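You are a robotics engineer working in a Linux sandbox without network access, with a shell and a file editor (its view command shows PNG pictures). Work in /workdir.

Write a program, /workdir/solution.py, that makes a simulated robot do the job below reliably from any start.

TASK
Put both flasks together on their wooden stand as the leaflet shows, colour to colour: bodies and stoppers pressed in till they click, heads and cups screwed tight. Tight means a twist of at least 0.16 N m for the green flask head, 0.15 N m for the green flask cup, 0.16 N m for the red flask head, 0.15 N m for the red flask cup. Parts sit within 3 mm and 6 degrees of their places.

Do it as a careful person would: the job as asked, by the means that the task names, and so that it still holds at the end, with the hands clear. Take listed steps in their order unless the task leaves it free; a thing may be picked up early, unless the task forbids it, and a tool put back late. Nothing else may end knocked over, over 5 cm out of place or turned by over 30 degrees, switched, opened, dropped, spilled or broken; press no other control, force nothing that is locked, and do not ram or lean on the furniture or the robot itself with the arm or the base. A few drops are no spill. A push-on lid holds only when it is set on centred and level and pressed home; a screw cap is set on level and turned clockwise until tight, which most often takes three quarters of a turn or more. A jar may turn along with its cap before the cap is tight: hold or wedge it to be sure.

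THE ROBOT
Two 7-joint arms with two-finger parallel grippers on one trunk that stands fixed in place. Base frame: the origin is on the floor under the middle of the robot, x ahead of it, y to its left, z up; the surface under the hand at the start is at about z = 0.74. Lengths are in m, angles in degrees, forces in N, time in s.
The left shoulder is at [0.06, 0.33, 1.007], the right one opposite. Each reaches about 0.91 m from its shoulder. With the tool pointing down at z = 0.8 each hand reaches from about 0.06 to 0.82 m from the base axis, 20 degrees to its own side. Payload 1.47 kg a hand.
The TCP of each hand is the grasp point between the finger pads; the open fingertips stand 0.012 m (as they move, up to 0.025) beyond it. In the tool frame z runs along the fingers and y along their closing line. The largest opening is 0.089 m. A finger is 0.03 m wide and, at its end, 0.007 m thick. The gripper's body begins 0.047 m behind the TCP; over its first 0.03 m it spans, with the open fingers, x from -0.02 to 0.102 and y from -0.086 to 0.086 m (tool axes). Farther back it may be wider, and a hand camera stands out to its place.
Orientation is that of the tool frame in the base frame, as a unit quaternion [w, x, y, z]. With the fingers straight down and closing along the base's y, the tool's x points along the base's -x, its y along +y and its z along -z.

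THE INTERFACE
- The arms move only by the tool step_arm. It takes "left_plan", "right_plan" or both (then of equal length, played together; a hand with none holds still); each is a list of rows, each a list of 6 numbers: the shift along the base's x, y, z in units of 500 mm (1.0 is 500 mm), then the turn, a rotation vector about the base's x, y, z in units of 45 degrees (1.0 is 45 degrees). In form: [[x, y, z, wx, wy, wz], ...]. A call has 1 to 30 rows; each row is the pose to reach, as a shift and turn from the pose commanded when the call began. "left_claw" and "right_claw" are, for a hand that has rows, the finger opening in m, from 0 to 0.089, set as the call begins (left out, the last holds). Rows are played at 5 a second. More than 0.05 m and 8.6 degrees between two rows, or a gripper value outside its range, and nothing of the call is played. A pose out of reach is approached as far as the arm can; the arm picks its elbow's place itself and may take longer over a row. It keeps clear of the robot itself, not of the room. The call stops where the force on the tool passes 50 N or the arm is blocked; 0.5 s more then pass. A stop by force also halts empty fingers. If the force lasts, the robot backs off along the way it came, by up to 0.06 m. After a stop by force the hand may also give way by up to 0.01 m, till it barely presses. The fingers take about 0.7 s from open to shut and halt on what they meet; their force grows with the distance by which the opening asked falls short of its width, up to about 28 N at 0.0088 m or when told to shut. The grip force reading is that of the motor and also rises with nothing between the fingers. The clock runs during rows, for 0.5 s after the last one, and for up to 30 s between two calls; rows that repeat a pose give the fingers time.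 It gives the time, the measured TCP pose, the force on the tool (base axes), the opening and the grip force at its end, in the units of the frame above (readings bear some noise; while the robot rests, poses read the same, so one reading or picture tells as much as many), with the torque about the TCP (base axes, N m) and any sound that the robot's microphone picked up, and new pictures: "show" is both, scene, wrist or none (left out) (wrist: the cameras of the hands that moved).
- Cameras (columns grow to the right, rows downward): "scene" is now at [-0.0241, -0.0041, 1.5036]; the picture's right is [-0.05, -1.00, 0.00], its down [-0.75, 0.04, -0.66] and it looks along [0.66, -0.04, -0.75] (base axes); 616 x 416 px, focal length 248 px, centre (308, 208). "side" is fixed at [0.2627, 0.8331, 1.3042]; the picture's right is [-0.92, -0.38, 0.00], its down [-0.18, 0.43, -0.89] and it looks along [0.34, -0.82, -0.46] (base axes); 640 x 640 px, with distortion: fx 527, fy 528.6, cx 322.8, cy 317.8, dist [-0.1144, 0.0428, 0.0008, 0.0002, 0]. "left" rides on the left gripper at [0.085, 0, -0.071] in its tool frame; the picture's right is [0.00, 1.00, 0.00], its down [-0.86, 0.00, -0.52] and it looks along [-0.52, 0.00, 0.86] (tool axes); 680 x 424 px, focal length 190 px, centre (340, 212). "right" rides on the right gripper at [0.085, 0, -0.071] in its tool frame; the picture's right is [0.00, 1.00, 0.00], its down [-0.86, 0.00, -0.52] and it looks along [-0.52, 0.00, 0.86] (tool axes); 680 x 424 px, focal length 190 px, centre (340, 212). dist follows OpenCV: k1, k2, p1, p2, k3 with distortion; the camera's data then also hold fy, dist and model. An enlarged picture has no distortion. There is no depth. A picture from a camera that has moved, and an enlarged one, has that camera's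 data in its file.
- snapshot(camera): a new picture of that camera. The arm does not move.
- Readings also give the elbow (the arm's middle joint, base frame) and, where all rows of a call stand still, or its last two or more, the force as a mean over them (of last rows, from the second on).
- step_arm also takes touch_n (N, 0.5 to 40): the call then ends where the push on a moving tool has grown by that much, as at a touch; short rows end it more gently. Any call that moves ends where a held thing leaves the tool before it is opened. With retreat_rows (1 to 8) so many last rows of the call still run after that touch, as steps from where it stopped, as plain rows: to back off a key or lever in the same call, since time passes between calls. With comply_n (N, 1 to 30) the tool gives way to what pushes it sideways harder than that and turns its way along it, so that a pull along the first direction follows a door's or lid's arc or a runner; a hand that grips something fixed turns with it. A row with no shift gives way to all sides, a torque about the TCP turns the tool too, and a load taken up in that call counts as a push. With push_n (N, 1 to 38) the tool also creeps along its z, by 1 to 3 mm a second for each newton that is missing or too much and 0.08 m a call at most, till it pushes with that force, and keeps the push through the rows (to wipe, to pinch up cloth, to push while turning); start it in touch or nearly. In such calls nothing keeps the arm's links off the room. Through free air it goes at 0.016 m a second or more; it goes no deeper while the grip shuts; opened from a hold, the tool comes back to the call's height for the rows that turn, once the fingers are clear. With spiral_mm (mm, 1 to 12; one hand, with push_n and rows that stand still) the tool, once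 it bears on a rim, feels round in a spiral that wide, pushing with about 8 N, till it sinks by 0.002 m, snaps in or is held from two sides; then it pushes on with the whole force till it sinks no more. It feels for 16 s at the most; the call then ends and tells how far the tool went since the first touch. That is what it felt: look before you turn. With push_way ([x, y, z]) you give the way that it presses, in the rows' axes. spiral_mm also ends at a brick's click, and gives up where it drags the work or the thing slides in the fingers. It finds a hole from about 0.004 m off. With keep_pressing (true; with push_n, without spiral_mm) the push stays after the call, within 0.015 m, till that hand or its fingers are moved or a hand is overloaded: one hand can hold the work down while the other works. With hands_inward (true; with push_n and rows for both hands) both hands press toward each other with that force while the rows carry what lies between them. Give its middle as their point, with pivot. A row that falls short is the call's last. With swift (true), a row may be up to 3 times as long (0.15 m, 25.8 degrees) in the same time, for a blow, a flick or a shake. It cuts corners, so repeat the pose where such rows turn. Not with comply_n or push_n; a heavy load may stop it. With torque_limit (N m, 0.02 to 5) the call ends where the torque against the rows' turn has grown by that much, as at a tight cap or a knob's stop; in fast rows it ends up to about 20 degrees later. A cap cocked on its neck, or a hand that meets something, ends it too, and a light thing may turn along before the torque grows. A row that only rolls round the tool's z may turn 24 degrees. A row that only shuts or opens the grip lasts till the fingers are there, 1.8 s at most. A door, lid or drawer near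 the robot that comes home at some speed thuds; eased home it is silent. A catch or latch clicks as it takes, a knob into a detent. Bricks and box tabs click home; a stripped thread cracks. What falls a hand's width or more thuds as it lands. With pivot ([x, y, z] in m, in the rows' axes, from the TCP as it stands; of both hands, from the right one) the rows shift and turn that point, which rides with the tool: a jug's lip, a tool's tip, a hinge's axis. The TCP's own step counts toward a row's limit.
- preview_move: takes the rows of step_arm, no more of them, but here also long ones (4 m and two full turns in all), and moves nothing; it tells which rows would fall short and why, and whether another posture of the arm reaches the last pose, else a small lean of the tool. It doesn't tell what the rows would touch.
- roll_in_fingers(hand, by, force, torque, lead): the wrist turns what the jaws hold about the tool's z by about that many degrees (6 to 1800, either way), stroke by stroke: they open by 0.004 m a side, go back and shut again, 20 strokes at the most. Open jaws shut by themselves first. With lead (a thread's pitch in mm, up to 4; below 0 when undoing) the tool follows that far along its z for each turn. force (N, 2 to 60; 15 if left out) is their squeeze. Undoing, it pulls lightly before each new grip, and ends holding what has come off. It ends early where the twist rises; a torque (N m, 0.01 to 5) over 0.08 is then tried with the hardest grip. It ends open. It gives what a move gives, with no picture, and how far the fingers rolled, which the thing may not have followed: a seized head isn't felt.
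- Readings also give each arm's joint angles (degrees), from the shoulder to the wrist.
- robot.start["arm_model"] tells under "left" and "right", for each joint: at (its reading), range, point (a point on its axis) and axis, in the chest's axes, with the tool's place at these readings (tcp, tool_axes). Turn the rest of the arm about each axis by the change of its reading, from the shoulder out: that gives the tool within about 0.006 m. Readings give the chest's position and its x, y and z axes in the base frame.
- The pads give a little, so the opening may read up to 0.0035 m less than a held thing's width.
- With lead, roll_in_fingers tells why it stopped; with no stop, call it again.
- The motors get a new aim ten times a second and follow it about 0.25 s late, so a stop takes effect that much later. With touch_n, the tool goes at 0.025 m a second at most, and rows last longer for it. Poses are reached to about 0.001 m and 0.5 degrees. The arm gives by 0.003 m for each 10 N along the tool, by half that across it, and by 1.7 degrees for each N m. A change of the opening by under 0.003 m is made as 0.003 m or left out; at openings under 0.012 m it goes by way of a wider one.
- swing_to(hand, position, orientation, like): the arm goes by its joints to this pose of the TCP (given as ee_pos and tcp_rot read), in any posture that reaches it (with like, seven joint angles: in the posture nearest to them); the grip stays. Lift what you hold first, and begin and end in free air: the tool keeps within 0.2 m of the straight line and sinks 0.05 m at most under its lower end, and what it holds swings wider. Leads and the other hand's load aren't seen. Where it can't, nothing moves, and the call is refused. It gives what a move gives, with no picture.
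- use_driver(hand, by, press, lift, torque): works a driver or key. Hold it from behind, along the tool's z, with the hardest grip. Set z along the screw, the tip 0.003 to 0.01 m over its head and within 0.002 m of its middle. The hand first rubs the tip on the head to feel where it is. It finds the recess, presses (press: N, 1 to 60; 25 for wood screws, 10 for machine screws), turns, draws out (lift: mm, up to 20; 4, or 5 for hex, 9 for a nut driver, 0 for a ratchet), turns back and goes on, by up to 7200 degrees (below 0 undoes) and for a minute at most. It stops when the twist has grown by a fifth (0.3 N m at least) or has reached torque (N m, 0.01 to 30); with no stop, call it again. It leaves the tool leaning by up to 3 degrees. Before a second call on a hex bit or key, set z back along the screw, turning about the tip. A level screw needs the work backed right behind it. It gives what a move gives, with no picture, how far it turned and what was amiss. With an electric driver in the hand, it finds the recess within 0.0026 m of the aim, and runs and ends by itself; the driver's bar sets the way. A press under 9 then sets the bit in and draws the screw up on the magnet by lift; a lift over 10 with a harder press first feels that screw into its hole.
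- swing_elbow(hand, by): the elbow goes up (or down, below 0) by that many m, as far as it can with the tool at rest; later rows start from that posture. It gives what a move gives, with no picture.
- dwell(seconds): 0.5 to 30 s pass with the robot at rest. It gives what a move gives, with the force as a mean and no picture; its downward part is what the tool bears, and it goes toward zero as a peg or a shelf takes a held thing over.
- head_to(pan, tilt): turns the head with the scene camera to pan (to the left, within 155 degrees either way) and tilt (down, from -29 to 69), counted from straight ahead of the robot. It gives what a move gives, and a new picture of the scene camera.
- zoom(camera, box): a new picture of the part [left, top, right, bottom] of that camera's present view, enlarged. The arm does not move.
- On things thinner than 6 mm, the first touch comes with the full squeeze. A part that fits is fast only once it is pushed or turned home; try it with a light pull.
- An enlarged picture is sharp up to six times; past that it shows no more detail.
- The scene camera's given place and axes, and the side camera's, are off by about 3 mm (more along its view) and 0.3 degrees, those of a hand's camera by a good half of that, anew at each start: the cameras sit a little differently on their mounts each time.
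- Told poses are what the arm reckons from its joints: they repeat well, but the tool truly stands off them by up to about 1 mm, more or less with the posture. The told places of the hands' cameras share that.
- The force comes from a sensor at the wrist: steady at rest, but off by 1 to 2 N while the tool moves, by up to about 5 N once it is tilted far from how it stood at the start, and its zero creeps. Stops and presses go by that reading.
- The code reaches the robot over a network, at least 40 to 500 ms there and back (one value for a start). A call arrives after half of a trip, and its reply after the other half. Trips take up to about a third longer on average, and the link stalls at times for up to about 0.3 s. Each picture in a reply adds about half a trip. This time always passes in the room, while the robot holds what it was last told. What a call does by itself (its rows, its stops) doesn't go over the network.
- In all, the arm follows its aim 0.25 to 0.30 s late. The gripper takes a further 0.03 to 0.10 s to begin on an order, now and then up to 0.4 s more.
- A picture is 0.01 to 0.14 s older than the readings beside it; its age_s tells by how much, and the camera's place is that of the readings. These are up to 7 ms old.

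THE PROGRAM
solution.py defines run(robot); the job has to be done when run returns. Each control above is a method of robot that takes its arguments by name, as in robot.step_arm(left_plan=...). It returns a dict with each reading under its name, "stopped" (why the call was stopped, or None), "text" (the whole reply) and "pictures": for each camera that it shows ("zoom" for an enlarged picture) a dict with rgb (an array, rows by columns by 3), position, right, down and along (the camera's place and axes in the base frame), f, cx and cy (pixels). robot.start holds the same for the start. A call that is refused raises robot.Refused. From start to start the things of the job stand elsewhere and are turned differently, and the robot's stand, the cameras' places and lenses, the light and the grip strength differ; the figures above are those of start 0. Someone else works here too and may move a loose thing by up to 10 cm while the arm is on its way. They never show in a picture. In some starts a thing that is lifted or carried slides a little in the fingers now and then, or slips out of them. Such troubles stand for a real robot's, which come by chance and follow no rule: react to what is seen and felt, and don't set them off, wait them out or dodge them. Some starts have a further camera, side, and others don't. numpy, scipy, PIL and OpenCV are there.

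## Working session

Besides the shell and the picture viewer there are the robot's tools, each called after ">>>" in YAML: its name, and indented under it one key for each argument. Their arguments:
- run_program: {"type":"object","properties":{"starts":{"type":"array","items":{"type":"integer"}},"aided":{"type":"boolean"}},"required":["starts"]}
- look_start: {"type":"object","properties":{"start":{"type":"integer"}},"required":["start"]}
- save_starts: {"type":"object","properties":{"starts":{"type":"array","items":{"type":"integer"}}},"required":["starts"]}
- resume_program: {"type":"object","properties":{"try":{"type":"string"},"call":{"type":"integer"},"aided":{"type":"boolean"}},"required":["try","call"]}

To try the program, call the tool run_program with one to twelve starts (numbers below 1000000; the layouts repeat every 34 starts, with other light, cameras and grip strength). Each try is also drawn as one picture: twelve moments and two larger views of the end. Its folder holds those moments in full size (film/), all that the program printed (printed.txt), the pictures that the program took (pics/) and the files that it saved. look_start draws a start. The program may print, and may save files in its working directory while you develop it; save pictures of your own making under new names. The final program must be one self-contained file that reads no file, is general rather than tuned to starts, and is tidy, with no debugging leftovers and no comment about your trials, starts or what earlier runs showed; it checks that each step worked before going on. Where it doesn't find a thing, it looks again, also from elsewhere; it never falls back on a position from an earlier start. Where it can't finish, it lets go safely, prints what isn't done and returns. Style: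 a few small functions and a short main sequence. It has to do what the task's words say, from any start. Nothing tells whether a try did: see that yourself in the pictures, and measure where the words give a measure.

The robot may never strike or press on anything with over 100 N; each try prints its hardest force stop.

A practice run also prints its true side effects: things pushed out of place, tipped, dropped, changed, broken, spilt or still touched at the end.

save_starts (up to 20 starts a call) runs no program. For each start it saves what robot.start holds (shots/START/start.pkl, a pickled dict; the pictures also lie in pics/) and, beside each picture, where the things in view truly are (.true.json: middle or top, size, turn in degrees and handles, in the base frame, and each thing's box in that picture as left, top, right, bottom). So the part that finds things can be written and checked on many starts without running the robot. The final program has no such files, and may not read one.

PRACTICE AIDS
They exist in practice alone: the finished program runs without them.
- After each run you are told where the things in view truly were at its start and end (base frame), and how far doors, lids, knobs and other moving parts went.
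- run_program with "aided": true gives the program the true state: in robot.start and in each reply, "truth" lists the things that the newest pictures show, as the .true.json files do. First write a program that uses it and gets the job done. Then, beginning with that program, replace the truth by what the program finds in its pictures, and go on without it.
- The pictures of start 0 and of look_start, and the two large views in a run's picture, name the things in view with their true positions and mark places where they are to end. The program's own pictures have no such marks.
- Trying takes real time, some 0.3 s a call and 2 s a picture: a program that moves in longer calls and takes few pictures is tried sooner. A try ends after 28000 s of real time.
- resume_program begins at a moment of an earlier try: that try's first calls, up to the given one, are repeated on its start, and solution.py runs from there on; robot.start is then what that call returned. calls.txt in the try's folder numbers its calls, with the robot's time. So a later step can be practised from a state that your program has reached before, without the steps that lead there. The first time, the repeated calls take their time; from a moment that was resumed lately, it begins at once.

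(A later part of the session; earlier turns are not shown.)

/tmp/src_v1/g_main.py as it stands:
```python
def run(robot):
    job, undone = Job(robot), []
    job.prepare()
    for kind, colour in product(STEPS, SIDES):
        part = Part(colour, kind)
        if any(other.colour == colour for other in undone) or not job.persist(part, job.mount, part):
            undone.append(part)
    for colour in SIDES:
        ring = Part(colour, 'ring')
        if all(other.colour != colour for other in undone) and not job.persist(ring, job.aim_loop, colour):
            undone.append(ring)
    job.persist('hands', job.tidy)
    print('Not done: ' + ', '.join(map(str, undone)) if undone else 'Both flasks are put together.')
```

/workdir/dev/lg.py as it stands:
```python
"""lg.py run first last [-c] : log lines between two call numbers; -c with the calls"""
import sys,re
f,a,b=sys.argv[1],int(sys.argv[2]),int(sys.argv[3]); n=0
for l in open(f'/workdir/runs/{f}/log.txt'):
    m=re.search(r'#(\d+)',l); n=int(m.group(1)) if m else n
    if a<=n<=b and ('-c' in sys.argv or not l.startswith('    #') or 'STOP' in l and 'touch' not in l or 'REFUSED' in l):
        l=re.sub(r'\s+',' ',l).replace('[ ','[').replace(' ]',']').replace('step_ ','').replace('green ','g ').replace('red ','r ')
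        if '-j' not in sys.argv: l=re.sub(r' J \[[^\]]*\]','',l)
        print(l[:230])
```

```bash
cd /workdir; cat src/f_job.py src/g_main.py
```

```text
# ---------------------------------------------------------------- the job

def lookout(x, y):
    """The pose from which the wrist camera looks down on a place of the table."""
    return pointing((x - 0.05, y, 1.07), turn(Y, -30)[:3, :3] @ -Z)


def pinched(part, height, opening):
    """The part in the frame of a tool on its axis, whose fingertips are at a height above its foot."""
    return part.at(DOWN @ shift(-Z * (height + reach_of_tips(opening))))


class Job:
    def __init__(self, robot):
        self.robot, self.world = robot, World()
        self.hands = [Hand(robot, 'left'), Hand(robot, 'right')]

    # ---- moving

    def move(self, hand, goal, opening=None, leeway=5 * MM):
        """Goes to a pose over all that is in the way. A load may hang lower than thought, so it comes down by touch."""
        across, down = route(self.world, hand, goal, opening or 0)
        blocked = hand.follow(across if hand.held else across + down, opening)
        if hand.held and not blocked:
            hand.follow(down, touch_n=10)
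        if blocked or norm(hand.place - goal[:3, 3]) > leeway:
            raise Trouble(f'the {hand.name} hand did not get through')

    def fly(self, hand, goal):
        """Lifts a hand above everything and swings it to a high pose, which also brings its elbow upright."""
        rise = 1.0 - carry(hand.pose, hand.skin())[:, 2].min()
        if rise > 0.01:
            self.move(hand, hand.within_reach(raised(hand.pose, rise)), leeway=0.04)
        hand.swing_upright(goal)

    def withdraw(self, *hands):
        for hand in hands:
            home = pointing((0.33, max(0.42 * hand.side, self.world.origin[1, 3] - 0.46), 1.03))
            if norm(hand.place - home[:3, 3]) > 0.01:
                self.fly(hand, home)

    def nearest(self, part):
        return sorted(self.hands, key=lambda hand: norm(self.world.seated(part).foot - hand.shoulder))

    # ---- looking

    def locate(self, hand, part, play, slack=8 * MM):
        """Measures a part that is about where it is thought to be. Returns it, or None if it isn't seen there."""
        view, others = hand.view(part.middle, size(part) + slack), self.world.others(part)
        if hand.held and hand.held.key != part.key:
            others.append(hand.load)
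        matched = Patch(part, view, others, slack).match(part)[1]
        guesses = (part.at(part.pose), MM), (part.at(part.pose), 3 * MM), (matched, 3 * MM)
        fits = [(measure(guess, view, others, play, reach), guess) for guess, reach in guesses]
        leeway = np.array([play[0], play[0], play[1]]) * MM
        rating, seen = max(fits, key=lambda pair: pair[0] - 0.02 * norm((pair[1].middle - part.middle) / leeway) ** 2)
        return seen if rating > LIKELY else None

    def find_stand(self):
        seats = [Part(colour, 'seat') for colour in SIDES]
        for hand in self.hands:
            hand.swing_upright(lookout(0.55, 0.15 * hand.side))
        for x in (0.55, 0.45, 0.62):
            for hand in self.hands:
                hand.go(lookout(x, 0.15 * hand.side), 0.089)
            views = [hand.view(np.array([0.62, 0.08 * hand.side, STAND]), 0.17) for hand in self.hands]
            if not self.world.identify(views, seats):
                green, red = (self.world.parts[colour, 'seat'] for colour in SIDES)
                if abs(norm(green.foot - red.foot) - 0.12) < 0.012:
                    return self.world.furnish()
        raise Trouble('the stand is not to be seen')

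    def calibrate(self, hand):
        """Finds how the camera really sits on the hand, by looking at one seat from several sides."""
        seat = self.world.parts['green' if hand.side > 0 else 'red', 'seat']
        outward = unit((seat.foot - hand.shoulder) * (1, 1, 0))
        direction, cameras, seen = unit(0.27 * outward - Z), [], []
        for yaw, back, aside in ((-110, 0.18, 0), (0, 0.18, 0), (110, 0.18, 0), (0, 0.19, 0.08), (0, 0.28, 0)):
            pose = pointing(seat.foot - back * direction, direction, heading(outward) + yaw)
            self.move(hand, pose @ shift(-aside * X))
            found = self.locate(hand, seat, (5, 5, 0.3, 0.3))
            if found:
                cameras.append(hand.camera)
                seen.append(carry(inv(hand.camera), found.foot[None]))
        if len(seen) < 3:
            raise Trouble(f'the {hand.name} camera does not see the stand')
        cameras, seen = np.array(cameras), np.array(seen)

        def misfit(guess):
            mount, place = shift(guess[:3] * MM) @ turn(guess[3:6]), seat.foot + guess[6:] * MM
            errors = (carry(inv(cameras @ mount), place[None]) - seen) / MM
            errors -= 0.8 * unit(seen) * np.sum(errors * unit(seen), -1, keepdims=True)
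            return np.concatenate([errors.ravel() / 0.25, guess[:3] / 2, guess[3:6] / 0.2, [(place[2] - STAND) / MM]])

        guess = least_squares(misfit, np.zeros(9), loss='soft_l1').x
        hand.mount = hand.mount @ shift(guess[:3] * MM) @ turn(guess[3:6])
        self.world.note(seat.at(shift(guess[6:] * MM) @ seat.pose))

    def close_ups(self, hand, y):
        """Enlarged pictures of the coloured things near y that aren't known yet."""
        wide, views = hand.view(), []
        places = [place for colour in SIDES for place in wide.blobs(colour, self.world.others(), -0.6)
                  if self.world.may_hold(place) and abs(place[1] - y) < 0.21]
        while places:
            centre = places.pop()
            views.append(hand.view(centre, 0.085))
            places = [place for place in places if norm(place - centre) > 0.035]
        return views

    def search(self, wanted):
        """Looks over the whole table, and again from other places while parts are missing."""
        x, y = self.world.origin[:2, 3]
        for forward, asides in ((-0.07, (0.12, 0.44)), (0.02, (0.04, 0.33)), (-0.19, (0.15, 0.42))):
            views = []
            for hand in self.hands:
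                hand.grip(0.089)
                for aside in asides:
                    self.fly(hand, lookout(x + forward, y + aside * hand.side))
                    views += self.close_ups(hand, y + aside * hand.side)
                self.withdraw(hand)
            wanted = self.world.identify(views, wanted)
            if not wanted:
                break

    def prepare(self):
        self.find_stand()
        for hand, other in zip(self.hands, self.hands[::-1]):
            self.withdraw(other)
            self.calibrate(hand)
        self.withdraw(*self.hands)
        self.search([Part(colour, kind) for kind, colour in product(STEPS, SIDES)])

    def inspect(self, hand, part):
        """Looks closely at a loose part; if it isn't there any more, it is forgotten."""
        sightings = []
        if self.world.hover(part) < 0.01:
            sightings = best(self.world.sight(hand.view(part.middle, size(part) + 0.02), part.middle, [part]))
        seen = sightings[0][1] if sightings and sightings[0][0] > LIKELY else self.locate(hand, part, (3, 5, 5, 5))
        self.world.forget(part)
        if seen is None:
            raise Trouble('it is no longer where it was')
        self.world.note(seen)
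        return seen

    def regard(self, hand):
        """Measures how the held part sits in the fingers, between which it may have swivelled."""
        load, play = hand.load, (2, 2, 3, 3)
        seen = self.locate(hand, load, play)
        if seen is None:
            view, pads = hand.view(), hand.place + hand.pose[:3, 2] * (reach_of_tips(hand.width) - 8 * MM)
            pinch = load.foot + load.axis * ((pads - load.foot) @ load.axis)
            guesses = map(load.at, about(pinch, turn(hand.pose[:3, 1], np.arange(-90, 91, 4))) @ load.pose)
            fits = [(measure(guess, view, self.world.others(), (5, 5, 5, 5)), guess) for guess in guesses]
            seen = self.locate(hand, best(fits)[0][1], play)
        if seen:
            hand.held = seen.at(inv(hand.pose) @ seen.pose)

    def look_down(self, hand, part, opening, nth=0):
        """Looks at a mounted part from above. Returns it as seen, or None, and the yaw of the tool."""
        under = self.world.parts[part.colour, 'body'] if part.kind == 'ring' else part
        low, top = (pinched(under, height, opening) for height in (under.shape.bands[0][1], under.shape.height))
        yaws = list(yaws_at(self.world, hand, low, under, opening))
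        if not yaws:
            raise Trouble('there is no room over the flask')
        yaw = yaws[nth % len(yaws)]
        self.move(hand, hand.within_reach(raised(carrying(top, under, yaw), 0.03)), opening)
        return self.locate(hand, part, (3, 3, 2, 2)), yaw

    def centre_on(self, hand, part, height, opening):
        """The tool pose on a mounted part's axis, as now seen, with the fingertips at a height above its foot."""
        for nth in range(3):
            seen, yaw = self.look_down(hand, self.world.parts[part.key], max(opening, 0.06), 3 * nth)
            if seen:
                return carrying(pinched(part, height, opening), seen, yaw)
        self.world.forget(part)
        raise Trouble('it is not to be seen on the flask')

    def embrace(self, hand, part):
        """Brings the open fingers down round a mounted part, centred on it."""
        radius, low, _ = part.shape.bands[0]
        pose = self.centre_on(hand, part, low + 2 * MM, 2 * radius)
        hand.go(raised(pose, 0.03), 2 * radius + 0.016)
        if hand.go(pose, touch_n=5):
            raise Trouble('the fingers met something on the way to it')

    # ---- fetching

    def pick(self, part):
        """Grips a loose part. Returns the hand, and whether the grip will do for mounting it."""
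        grip, ready = plan(self.world, self.hands, part)
        hand = grip.hand
        self.move(hand, raised(grip.pose, 0.07), grip.opening)
        for _ in range(3):
            part, before = self.inspect(hand, part), hand.place
            grip, ready = plan(self.world, [hand], part)
            self.move(hand, raised(grip.pose, 0.07), grip.opening)
            if norm(hand.place - before) < 0.02:
                break
        self.world.bad_grips.append(grip.pose)
        if hand.go(grip.pose, touch_n=5):
            raise Trouble('the fingers met something on the way to it')
        hand.grip(0)
        if abs(hand.width + MM - grip.width) > 3 * MM:
            hand.grip(grip.opening)
            raise Trouble('the fingers did not get hold of it')
        hand.held = part.at(inv(hand.pose) @ part.pose)
        self.world.bad_grips.clear()
        self.world.forget(part)
        return hand, ready

    def release(self, hand, part):
        hand.held = None
        self.world.note(part)
        hand.grip(hand.width + 0.018)

    def put_down(self, hand):
        """Sets the held part on a free spot of the table, as upright as the grip allows."""
        for measured in (False, True):
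            if measured:
                self.regard(hand)
            poses, drop = put_downs(self.world, hand, hand.held, hand.width)
            pose = next((pose for pose in poses if hand.gets_to(pose, self.world.walls[2])), None)
            if pose is None:
                raise Trouble('there is no free spot for it')
            self.move(hand, raised(pose, 0.025), leeway=np.inf)
        spare = self.world.headroom(carry(pose, gripper_skin(hand.width + 0.018, hand.width))) - 1.5 * MM
        hand.go(raised(pose, -spare), touch_n=3)
        self.release(hand, hand.load.at(raised(hand.load.pose, -drop)))

    def fetch(self, part):
        """Gets a part into a hand that can mount it, standing it up within that hand's reach first if need be."""
        for hand in self.hands:
            hand.clicked = False
        for _ in range(7):
            hand, ready = self.pick(self.world.parts[part.key])
            if ready:
                return hand
            self.put_down(hand)
            self.withdraw(hand)
        raise Trouble('it does not stay upright')

    # ---- mounting

    def set_in(self, hand):
        """Lines the held part up with what it sits on, lowers it by touch and lets go once it is down."""
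        world, part = self.world, hand.held
        for nth in range(3):
            goal = world.seated(part, home=False)
            yaws = list(yaws_at(world, hand, hand.held, goal, hand.width + 0.018))
            if not yaws:
                break
            yaw = yaws[nth % len(yaws)]
            depth = max(other.foot[2] + other.shape.height for other in world.flask(part.colour)) - goal.foot[2]
            beside = shift(-0.045 * X * (part.kind == 'body'))  # a body would hide its boot
            self.move(hand, raised(carrying(hand.held, goal, yaw), depth + 0.012) @ beside)
            self.regard(hand)
            base = self.locate(hand, world.parts[part.colour, FITS[part.kind][0]], (3, 0.5, 0.3, 0.3))
            if base:
                goal = goal.at(world.offset(base) @ goal.pose)
                pose = carrying(hand.held, goal, yaw)
                hand.go(raised(pose, depth + 5 * MM))
                hand.clicked = False
                if not hand.go(raised(pose, -5 * MM), touch_n=4) or hand.load.foot[2] > goal.foot[2] + 3 * MM:
                    self.regard(hand)  # it may have slid in the fingers
                if hand.load.foot[2] < goal.foot[2] + 3 * MM:
                    world.shift_flask(base)
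                    world.mounted.add(part.key)
                    return self.release(hand, goal)
        raise Trouble('it does not go in')

    def press(self, hand, part):
        """Presses a part home, harder step by step, until it clicks: a body by its neck, a stopper on its top."""
        if part.kind == 'body':
            self.embrace(hand, part)
            hand.grip(0)
        else:
            top = self.centre_on(hand, part, part.shape.height, 0)
            hand.go(raised(top, 0.01), 0)
            hand.go(raised(top, -5 * MM), touch_n=4)
        start, aim, unloaded = hand.place, hand.place, hand.force
        while not hand.clicked and (hand.force - unloaded)[2] < 45 and aim[2] > start[2] - 0.055:
            step = (start - hand.place + 0.15 * MM * (hand.force - unloaded)) * (1, 1, 0) - 3 * MM * Z
            aim = aim + step
            if hand.nudge(step):
                break
        else:
            hand.nudge(hand.place - aim)
        hand.grip(hand.width + 0.016)
        if not hand.clicked:
            raise Trouble('it does not click')

    @contextmanager
    def holding(self, hand, body):
        """Has a hand hold a flask's body from the side for the time being."""
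        pose = holding_pose(self.world, hand, body)
        behind, upright = pose @ shift(-0.08 * Z), pointing((0.45, body.foot[1] + 0.15 * hand.side, 1.05))
        entry = shift(upright[:3, 3] + (0.05, 0, -0.03) - pose[:3, 3]) @ pose
        hand.grip(0.089)
        hand.swing_upright(upright)
        hand.swing_to(entry, LEVEL)
        try:
            self.move(hand, behind)
            seen = self.locate(hand, body, (3, 0.5, 0.3, 0.3)) or body
            if hand.go(self.world.offset(seen) @ pose, touch_n=5):
                raise Trouble('the holding hand met something')
            hand.grip(0)
            self.world.other_hand = [Box(*corners, hand.pose) for corners in HOUSING]
            yield
        finally:
            self.world.other_hand = []
            hand.grip(0.089)
            if hand.place[2] < behind[2, 3] + 0.02:
                hand.go(behind)
            self.move(hand, entry)
            hand.swing_upright(upright)

    def screw(self, part):
        """Turns a part tight while the other hand keeps the flask from turning along."""
        hand, holder = self.nearest(part)
        self.withdraw(*self.hands)
        with self.holding(holder, self.world.parts[part.colour, 'body']):
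            try:
                self.embrace(hand, part)
                tight = hand.roll(900) or hand.roll(500)
                if not self.in_place(hand, part):
                    self.back_off(hand, part)
                    raise Trouble('it is not seen in its place')
                if not tight:
                    raise Trouble('it does not get tight')
            finally:
                self.withdraw(hand)

    def back_off(self, hand, part):
        """Unscrews a part that went on amiss and keeps it in the hand, so that it can be set on anew."""
        if part.key in self.world.parts:
            self.embrace(hand, part)
            held = part.at(inv(hand.pose) @ self.world.parts[part.key].pose)
            if hand.roll(-900):
                hand.held = held
                self.world.forget(part)

    def in_place(self, hand, part):
        """Says whether a part is seen in its place. One that is seen amiss counts as loose, unless it may be fast."""
        goal, last = self.world.seated(part), None
        for nth in range(3):
            seen, _ = self.look_down(hand, goal, 0.07, 3 * nth)
            if seen and norm(seen.foot - goal.foot) < 5 * MM and seen.foot[2] < goal.foot[2] + 3 * MM and seen.tilt < 5:
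                self.world.note(goal, mounted=True)
                return True
            last = seen or last
        self.world.forget(part)
        if last:
            self.world.note(last, mounted=part.kind in PRESSED + SCREWED)
        return False

    def check(self, hand, part):
        if not self.in_place(hand, part):
            raise Trouble('it is not seen in its place')

    def mount(self, part):
        """Takes a part from wherever it is to its place on the flask, and makes it fast."""
        hand = self.nearest(part)[0]
        if part.key not in self.world.parts:
            self.search([part])
        if part.key not in self.world.parts:
            self.check(hand, part)  # it isn't on the table, so it may be on the flask after all
        if part.key not in self.world.mounted:
            hand = self.fetch(part)
            self.set_in(hand)
        if part.kind in SCREWED:
            return self.screw(part)
        if part.kind in PRESSED and not any(each.clicked for each in self.hands):
            self.press(hand, part)
        self.check(hand, part)

    def aim_loop(self, colour):
        """Turns a finished flask in its seat, by its cup, if the ring's loop doesn't point outward."""
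        cup, wanted = (self.world.seated(Part(colour, kind)) for kind in ('cup', 'ring'))
        hand = self.nearest(cup)[0]
        self.check(hand, cup)
        for nth in range(5):
            seen, _ = self.look_down(hand, cup, 0.07, nth)
            ring = wanted.at(self.world.offset(seen or cup) @ wanted.pose)
            if aim_ring(ring, hand.view(ring.middle, 0.055), self.world.others(ring)):
                off = wrap(heading(wanted.pose[:3, 0]) - heading(ring.pose[:3, 0]))
                if abs(off) < 3:
                    return
                self.embrace(hand, cup)
                hand.grip(0)
                hand.go(hand.pose @ turn(Z, -np.clip(off, -90, 90)))
                hand.grip(hand.width + 0.016)
        raise Trouble('its loop does not point outward')

    def tidy(self):
        """Takes the hands away, the empty one first, and sets down whatever is still held."""
        for hand in sorted(self.hands, key=lambda hand: hand.held is not None):
            if hand.held:
                self.put_down(hand)
            if self.world.origin is not None:
                self.withdraw(hand)

    def persist(self, what, step, *arguments):
        """Tries a step a few times; says whether it was done."""
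        for _ in range(8):
            try:
                self.tidy()
                step(*arguments)
                return True
            except (Trouble, self.robot.Refused) as trouble:
                print(f'{what}: {trouble}')
        return False


def run(robot):
    job, undone = Job(robot), []
    if not job.persist('table', job.prepare):
        return print('Not done: both flasks')
    for kind, colour in product(STEPS, SIDES):
        part = Part(colour, kind)
        if any(other.colour == colour for other in undone) or not job.persist(part, job.mount, part):
            undone.append(part)
    for colour in SIDES:
        ring = Part(colour, 'ring')
        if all(other.colour != colour for other in undone) and not job.persist(ring, job.aim_loop, colour):
            undone.append(ring)
    job.persist('hands', job.tidy)
    print('Not done: ' + ', '.join(map(str, undone)) if undone else 'Both flasks are put together.')
```

```bash
cd /workdir; ls runs/028_start69 | head -30; cat runs/028_start69/printed.txt | tail -30; python3 dev/lg.py 028_start69 105 135 | cut -c1-220
```

```text
calls.txt
film
film.png
log.txt
look10.pkl
look104.pkl
look105.pkl
look110.pkl
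look115.pkl
look12.pkl
look123.pkl
look131.pkl
look139.pkl
look14.pkl
look147.pkl
look155.pkl
look16.pkl
look163.pkl
look171.pkl
look18.pkl
look180.pkl
look199.pkl
look207.pkl
look21.pkl
look216.pkl
look223.pkl
look224.pkl
look229.pkl
look23.pkl
look243.pkl
#118 green body: the fingers met something on the way to it
#126 green body: the fingers met something on the way to it
#134 green body: the fingers met something on the way to it
#142 green body: the fingers met something on the way to it
#150 green body: the fingers met something on the way to it
#158 green body: the fingers met something on the way to it
#166 green body: the fingers met something on the way to it
#174 green body: the fingers met something on the way to it
#180 red body: it is no longer where it was
#405 Not done: green body, green ring, green strainer, green head, green stopper, green cup
end t810 calls 405
 #105 locate r seat 1.33 moved [-0.8 0.4 0.] [603. -49.9 764.3] t0.0 
 in_place right r boot (after #108, t185) 
 #110 locate r boot 1.63 moved [0.6 0.1 -0.] [603.6 -49.8 770.8] t0.3 ERR [0.6 0.2 -0.2] t0 
 mount g body (after #112, t192) 
 pick g body (after #112, t192) 
 plan right direct=False cost 97 pitch 45 tilt 45 yaw 88 gap 9 roomy=True 0.5s 
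 #115 inspect g body [90.1 89.8 84.9 56.7] moved [-10.8 -1.9 0.1] [684.8 145. 773.4] t90.6 ERR [0.8 -1. 0.4] t90 
 plan right direct=False cost 88 pitch 45 tilt 46 yaw 88 gap 9 roomy=True 0.2s 
PRINT g body: the fingers met something on the way to it 
 mount g body (after #120, t207) 
 pick g body (after #120, t207) 
 plan left direct=False cost 110 pitch 60 tilt 31 yaw -92 gap 9 roomy=True 0.7s 
 #123 inspect g body [100.1 99.9 21.4 5.] moved [-0.2 0.3 -0.3] [684.6 145.3 773.1] t89.9 ERR [0.6 -0.7 0.1] t90 
 plan left direct=False cost 100 pitch 60 tilt 30 yaw -92 gap 9 roomy=True 0.3s 
PRINT g body: the fingers met something on the way to it 
 mount g body (after #128, t224) 
 pick g body (after #128, t224) 
 plan right direct=False cost 246 pitch 45 tilt 45 yaw 88 gap 9 roomy=True 0.7s 
 #131 inspect g body [84.1 84.1 56.5 29.1] moved [0.3 -0.2 0.2] [684.9 145.1 773.3] t90.5 ERR [0.9 -0.9 0.3] t90 
 plan right direct=False cost 238 pitch 45 tilt 45 yaw 88 gap 9 roomy=True 0.4s 
PRINT g body: the fingers met something on the way to it 
```

```bash
cd /workdir; cat dev/build.py; cat /tmp/mk.sh; cat dev/t_mock.py; cat dev/ed.py
```

```text
"""build.py [plain | resume <state.pkl> <first key not done, as colour-kind>] [extra files]"""
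import sys,pickle; sys.path.insert(0,'/workdir/dev')
from tools import source
a=sys.argv[1:]; s=source()
if a[:1]!=['plain']:
    s+=open('/workdir/dev/hook.py').read()+open('/workdir/dev/hook2.py').read()
    if a[:1]==['resume']:
        st=pickle.load(open(a[1],'rb')); order=[(c,k) for k in ('boot','body','ring','strainer','head','stopper','cup') for c in('green','red')]
        st['done']=order[:order.index(tuple(a[2].split('-')))] if a[2]!='end' else order; s+=f'RESUME = {pickle.dumps(st)!r}\n'; a=a[3:]
    s+=''.join(open(f).read() for f in a)
compile(s,'solution.py','exec'); open('/workdir/solution.py','w').write(s)
#!/bin/bash
# mk.sh seeds... : runs the mock on two cores
cd /workdir; a=(); b=(); i=0; for s in "$@"; do if (( i++ % 2 )); then a+=($s); else b+=($s); fi; done
timeout 570 python3 dev/t_mock.py ${a[@]} > /tmp/m1.txt 2>&1 &
timeout 570 python3 dev/t_mock.py ${b[@]} > /tmp/m2.txt 2>&1; wait
sort -n /tmp/m1.txt /tmp/m2.txt | sed 's/<<Both flasks are put together.>>/OK/' | cut -c1-300
"""t_mock.py seeds... : the job's logic on a perfect mock robot; seeds >= 34 also shove parts about"""
import sys,os; os.environ['OMP_NUM_THREADS']='1'
sys.path.insert(0,'/workdir/dev')
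from tools import *
import t_plan
ns={}; exec(source()+os.environ.get('X',''),ns); globals().update(ns)
for k in ('World','Part'): setattr(t_plan,k,ns[k])
class R:
    class Refused(Exception): pass
    def __init__(s,st): s.start=st
    def preview_move(s,**k):
        rows=list(k.values())[0]; assert len(rows)<=30,len(rows)
        return dict(text='every row is in reach')
S={}
def play(h,rows,opening=None,touch_n=None):
    rows=np.array(rows,float); assert len(rows)<=30
    P=np.array([shift(h.place+r[:3]*.5)@turn(r[3:]*45)@shift(-h.place)@h.pose for r in rows]); Q=np.concatenate([h.pose[None],P])
    assert norm(np.diff(Q[:,:3,3],axis=0)).max()<=0.05 and norm(rotation_vector(Q[1:]@inv(Q[:-1]))).max()<=8.6,'rows'
    assert h.stretch(P).max()<0.645,('reach',h.stretch(P).max())
    S['t']+=len(rows)*.2+.7
    for A,B in zip(Q,Q[1:]):
        for u in (.25,.5,.75,1): h.joints=track(h,h.joints,shift(A[:3,3]+u*(B[:3,3]-A[:3,3]))@turn(u*rotation_vector(B@inv(A)))@shift(-A[:3,3])@A,1+(u==1))
        watch(h,h.joints)
    h.pose=P[-1]
    if opening is not None: h.width=opening if opening else S['width']
    if touch_n in(3,4): h.pose=raised(h.pose,0.005 if touch_n==4 else max(-S['w'].hover(h.load),0)); return dict(stopped='touch')
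    return dict(stopped=None)
Hand.play=play
def nudge(h,s): h.clicked=True
Hand.nudge=nudge; Hand.roll=lambda h,d:True
from kin import Arm as Kin,Rot
def track(h,q,T,n=2):
    a=S['arms'][h.name]; q=np.radians(q)[None]
    for _ in range(n):
        x,Q,P,A=a.fk(q); e=np.r_[T[:3,3]-x[0],0.2*Rot.from_matrix(T[:3,:3]@Q[0].T).as_rotvec()]
        J=np.concatenate([np.cross(A[0],x-P[0]),0.2*A[0]],1).T; d=J.T@np.linalg.solve(J@J.T+1e-5*np.eye(6),e); q=q+d*min(1,0.4/max(np.abs(d).max(),1e-9))
    return np.degrees(q[0])
pose_dev=[0]
def low(k,v,tag=''):
    if v<S['min'].get(k,(9e9,))[0]: S['min'][k]=(round(v),S['tag']+tag)
def watch(h,q,swing=False):
    a=S['arms'][h.name]; x,Q,P,A=a.fk(np.radians(q)[None]); w=S['w']
    if h.name=='right': low('elbow',1e3*(P[0,3,1]-w.origin[1,3]+0.64),'*'*swing); low('wrist',1e3*(P[0,5,1]-w.origin[1,3]+0.64),'*'*swing)
    low('limit',np.minimum(q-np.degrees(a.lim[:,0]),np.degrees(a.lim[:,1])-q).min(),h.name[0]+'*'*swing); low('J3',-abs(q[2]),h.name[0])
    if swing:
        T=np.eye(4); T[:3,:3],T[:3,3]=Q[0],x[0]; low('swing',1e3*w.clearance(carry(T,gripper_skin(.089,.089))))
def swing_to(h,pose,like):
    q=h.arm.towards(np.array(like),pose,80); assert norm(S['arms'][h.name].fk(np.radians(q)[None])[0][0]-pose[:3,3])<2e-3,'ik'; S['t']+=2.5; S['n']=S.get('n',0)+1
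    pose_dev[0]=pose[:3,3]
    for s in np.linspace(0,1,15): watch(h,h.joints+(q-h.joints)*s,True)
    h.pose,h.joints=pose,q
_mount=Job.mount
def mount(j,p): S['tag']=f'{p.colour[0]}-{p.kind}'; return _mount(j,p)
Job.mount=mount
Hand.swing_to=swing_to
Job.close_ups=lambda *a:[]; SEARCH=[0]
def identify(w,v,wanted): SEARCH[0]+=1; return wanted if SEARCH[0]%3 else []
World.identify=identify
Job.locate=lambda j,h,p,*a:p.at(p.pose); Job.inspect=lambda j,h,p:p; Job.aim_loop=lambda j,c:None
_plan,_pd=plan,put_downs
def plan(w,hs,p):
    g,ok=_plan(w,hs,p); S['width']=g.width-0.001
    if len(hs)==1 and (not ok or not can_take(w,g,0.006)): S['log'].append(f'{p.colour[0]}-{p.kind}{p.tilt:.0f}{"" if ok else ">%d"%rest_for(p,g.pitch)}{"" if can_take(w,g,0.006) else "!"}')
    return g,ok
def put_downs(*a):
    r=_pd(*a); S['drop']=r[1]; return r
ns.update(plan=plan,put_downs=put_downs,print=lambda *a:S['log'].append('<<'+' '.join(map(str,a))+'>>'))
def shove(w,rng,n):
    loose=[p for p in w.others() if p.kind!='seat']
    for i in rng.permutation(len(loose))[:n]:
        p=loose[i]
        for _ in range(100):
            q=p.at(shift(turn(Z,rng.uniform(0,360))[:3,0]*rng.uniform(.05,.1))@about(p.middle,turn(Z,rng.uniform(-40,40)))@p.pose); q=q.at(raised(q.pose,0.03)); q=q.at(raised(q.pose,-w.hover(q)))
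            if w.clearance(q.skin(),q)>0.015 and w.floors[2].distance(q.skin()).min()>0.015 and q.middle[0]<0.76: w.note(q); break
if __name__=='__main__':
  for s in map(int,sys.argv[1:]):
    rng=np.random.default_rng(s); w=t_plan.world_of(s%34,rng); st=pickle.load(open(f'/workdir/shots/{s%34}/start.pkl','rb')); S.update(t=0,log=[],w=w,min={},tag='prep',arms={n:Kin(st,n) for n in('left','right')}); t0=time.process_time()
    if s>=34: shove(w,rng,14)
    def prepare(j):
        j.world=w
        for h in j.hands: h.swing_upright(lookout(0.55,0.15*h.side))
        j.withdraw(*j.hands); S['tag']='calib'
        for h in j.hands: j.calibrate(h); j.withdraw(h)
        S['tag']='search'; j.search([Part('green','boot')])
        for c in SIDES:
            for k in STEPS:
                if (c,k) not in w.parts: w.note(Part(c,k,shift([0.42,w.origin[1,3]+0.3*SIDES[c],TABLE]))); S['log'].append('unknown')
    Job.prepare=prepare
    try: run(R(pickle.load(open(f'/workdir/shots/{s%34}/start.pkl','rb'))))
    except AssertionError as e: S['log'].append(f'ASSERT {e}')
    print(s,'%.0fs'%(time.process_time()-t0),'t%.0f'%S['t'],'swings',S.pop('n'),*[f'{k} {v[0]} {v[1]};' for k,v in S['min'].items()],*[l for l in S['log'] if '<<' in l or 'ASS' in l],flush=True)
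def sub(f,*pairs):
    f='/workdir/src/'+f if '/' not in f else f
    s=open(f).read()
    for a,b in zip(pairs[::2],pairs[1::2]):
        assert s.count(a)==1,(f,a,s.count(a)); s=s.replace(a,b)
    open(f,'w').write(s)
def between(f,a,b,new):
    f='/workdir/src/'+f if '/' not in f else f
    s=open(f).read(); i=s.index(a); j=s.index(b,i+1) if b else len(s); open(f,'w').write(s[:i]+new+s[j:])
```

```bash
cd /workdir; python3 dev/looks.py 028_start69 115 123 -p; ls runs/028_start69/pics | sed -n 20,60p; cat dev/hook2.py | head -80
```

```text
020_zoom.png
023_zoom.json
023_zoom.png
027_zoom.json
027_zoom.png
029_zoom.json
029_zoom.png
032_zoom.json
032_zoom.png
034_zoom.json
034_zoom.png
037_zoom.json
037_zoom.png
042_left.json
042_left.png
043_zoom.json
043_zoom.png
044_zoom.json
044_zoom.png
045_zoom.json
045_zoom.png
046_zoom.json
046_zoom.png
047_zoom.json
047_zoom.png
048_zoom.json
048_zoom.png
049_zoom.json
049_zoom.png
051_left.json
051_left.png
052_zoom.json
052_zoom.png
054_zoom.json
054_zoom.png
055_zoom.json
055_zoom.png
056_zoom.json
056_zoom.png
061_right.json
061_right.png
def _truth(spy, part):
    for n, t in spy.truth.items():
        if n.split()[-1] == part.kind and (('green' in n or 'small' in n) == (part.colour == 'green')):
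            c = np.array(t['centre'])
            if part.kind == 'ring': c = c - 0.0085 * np.array([np.cos(np.radians(t['yaw'])), np.sin(np.radians(t['yaw'])), 0])
            return c, t['tilt'], t['yaw']
def _cmp(spy, p):
    t = _truth(spy, p)
    s = f'{p.middle * 1e3} t{p.tilt:.1f}' + (f' y{heading(p.pose[:3, 0]):.0f}' if p.kind == 'ring' else '')
    return s + (f' ERR {(p.middle - t[0]) * 1e3} t{t[1]}' + (f' y{t[2]}' if p.kind == 'ring' else '') if t else '')
LOOKS, RATINGS = [], []
def _wrap(owner, name, after=None):
    f = getattr(owner, name)
    def g(*a, **k):
        if not after: log(f'  {name}', *[x.name if isinstance(x, Hand) else x for x in a[1:] if isinstance(x, (Hand, Part, str))], f'(after #{SPY.n}, t{SPY.t:.0f})'); _save()
        del RATINGS[:]
        r = f(*a, **k)
        if after: after(r, *a)
        return r
    setattr(owner, name, g)
def _save():
    _pk.dump({k: getattr(JOB.world, k) for k in ('mounted', 'origin')} | dict(parts={k: p.pose for k, p in JOB.world.parts.items()}, mounts=[h.mount for h in JOB.hands], held=[h.held and (h.held.key, h.held.pose) for h in JOB.hands]), open(f'state{SPY.n}.pkl', 'wb'))
_measure = measure
def measure(*a):
    r = _measure(*a); RATINGS.append(r); return r
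def _hview(self, *a):
    v = _view(self, *a); self.last = v; return v
Hand.view = _hview
def _keep(tag, hand, part, seen, play=None):
    _pk.dump(dict(tag=tag, pic=pack(hand.last), mount=hand.mount, pose=hand.pose, width=hand.width, key=part.key, prior=part.pose, seen=seen and seen.pose, play=play, held=hand.held and (hand.held.key, hand.held.pose), parts={k: p.pose for k, p in JOB.world.parts.items()}, truth=dict(SPY.truth)), open(f'look{SPY.n}.pkl', 'wb'))
def _loc(r, job, hand, part, play, *a):
    log(f'   #{SPY.n} locate {part} {max(RATINGS):.2f}', r and f'moved {(r.middle - part.middle) * 1e3} ' + _cmp(SPY, r)); _keep('locate', hand, part, r, play)
def _ins(r, job, hand, part):
    log(f'   #{SPY.n} inspect {part}', np.sort(RATINGS)[::-1][:5] * 100, f'moved {(r.middle - part.middle) * 1e3}', _cmp(SPY, r)); _keep('inspect', hand, part, r)
_inspect = Job.inspect
def _insp(job, hand, part):
    try: return _inspect(job, hand, part)
    except Trouble: log(f'   #{SPY.n} inspect {part} FAILED', np.sort(RATINGS)[::-1][:5] * 100, _cmp(SPY, part)); _keep('inspect', hand, part, None); raise
Job.inspect = _insp
def _ide(r, w, views, wanted):
    log('   identify', len(views), 'views; missing', *r)
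    _pk.dump(dict(views=[dict(tag='survey', pic=pack(v), mount=v.mount, pose=v.tool, width=0.089, point=1) for v in views], truth=dict(SPY.truth), seats={k: p.pose for k, p in w.parts.items()}), open(f'survey{SPY.n}.pkl', 'wb'))
    for p in wanted:
        if p.key in w.parts: log('    ', p, _cmp(SPY, w.parts[p.key]))
def _hview(self, *a):
    v = _view(self, *a); self.last = v; v.mount, v.tool = self.mount, self.pose; return v
Hand.view = _hview
_wrap(Job, 'locate', _loc); _wrap(Job, 'inspect', _ins); _wrap(World, 'identify', _ide)
for _n in ('mount', 'pick', 'put_down', 'set_in', 'press', 'screw', 'in_place', 'back_off', 'aim_loop', 'search'): _wrap(Job, _n)
_plan = plan
def plan(w, hands, part):
    t = _time.process_time(); g, ok = _plan(w, hands, part)
    log(f'   plan {g.hand.name} direct={ok} cost {g.cost:.0f} pitch {g.pitch} tilt {angle(g.pose[:3, 2], -Z):.0f} yaw {yaw_of(g.pose):.0f} gap {(g.opening - g.width) * 500:.0f} roomy={can_take(w, g, 0.006)} {_time.process_time() - t:.1f}s'); return g, ok
def print(*a): log('PRINT', *a); _b.print(f'#{SPY.n}', *a)
_jinit, _run = Job.__init__, run
def _ji(self, robot):
    global JOB
    _jinit(self, robot); JOB = self
Job.__init__ = _ji
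RESUME = None
def run(robot):
    global SPY, STEPS
    SPY = Spy(robot)
    if RESUME:
        st = _pk.loads(RESUME)
        def prepare(job):
            w = job.world
            for k, p in st['parts'].items(): w.note(Part(*k, p))
            w.furnish(); w.mounted = st['mounted']
            for h, m, held in zip(job.hands, st['mounts'], st['held']): h.mount, h.held = m, held and Part(*held[0], held[1])
        Job.prepare = prepare; m = Job.mount
        Job.mount = lambda job, part: None if part.key in st['done'] else m(job, part)
    try: _run(SPY)
    finally: _b.print(f'end t{SPY.t:.0f} calls {SPY.n}')
```

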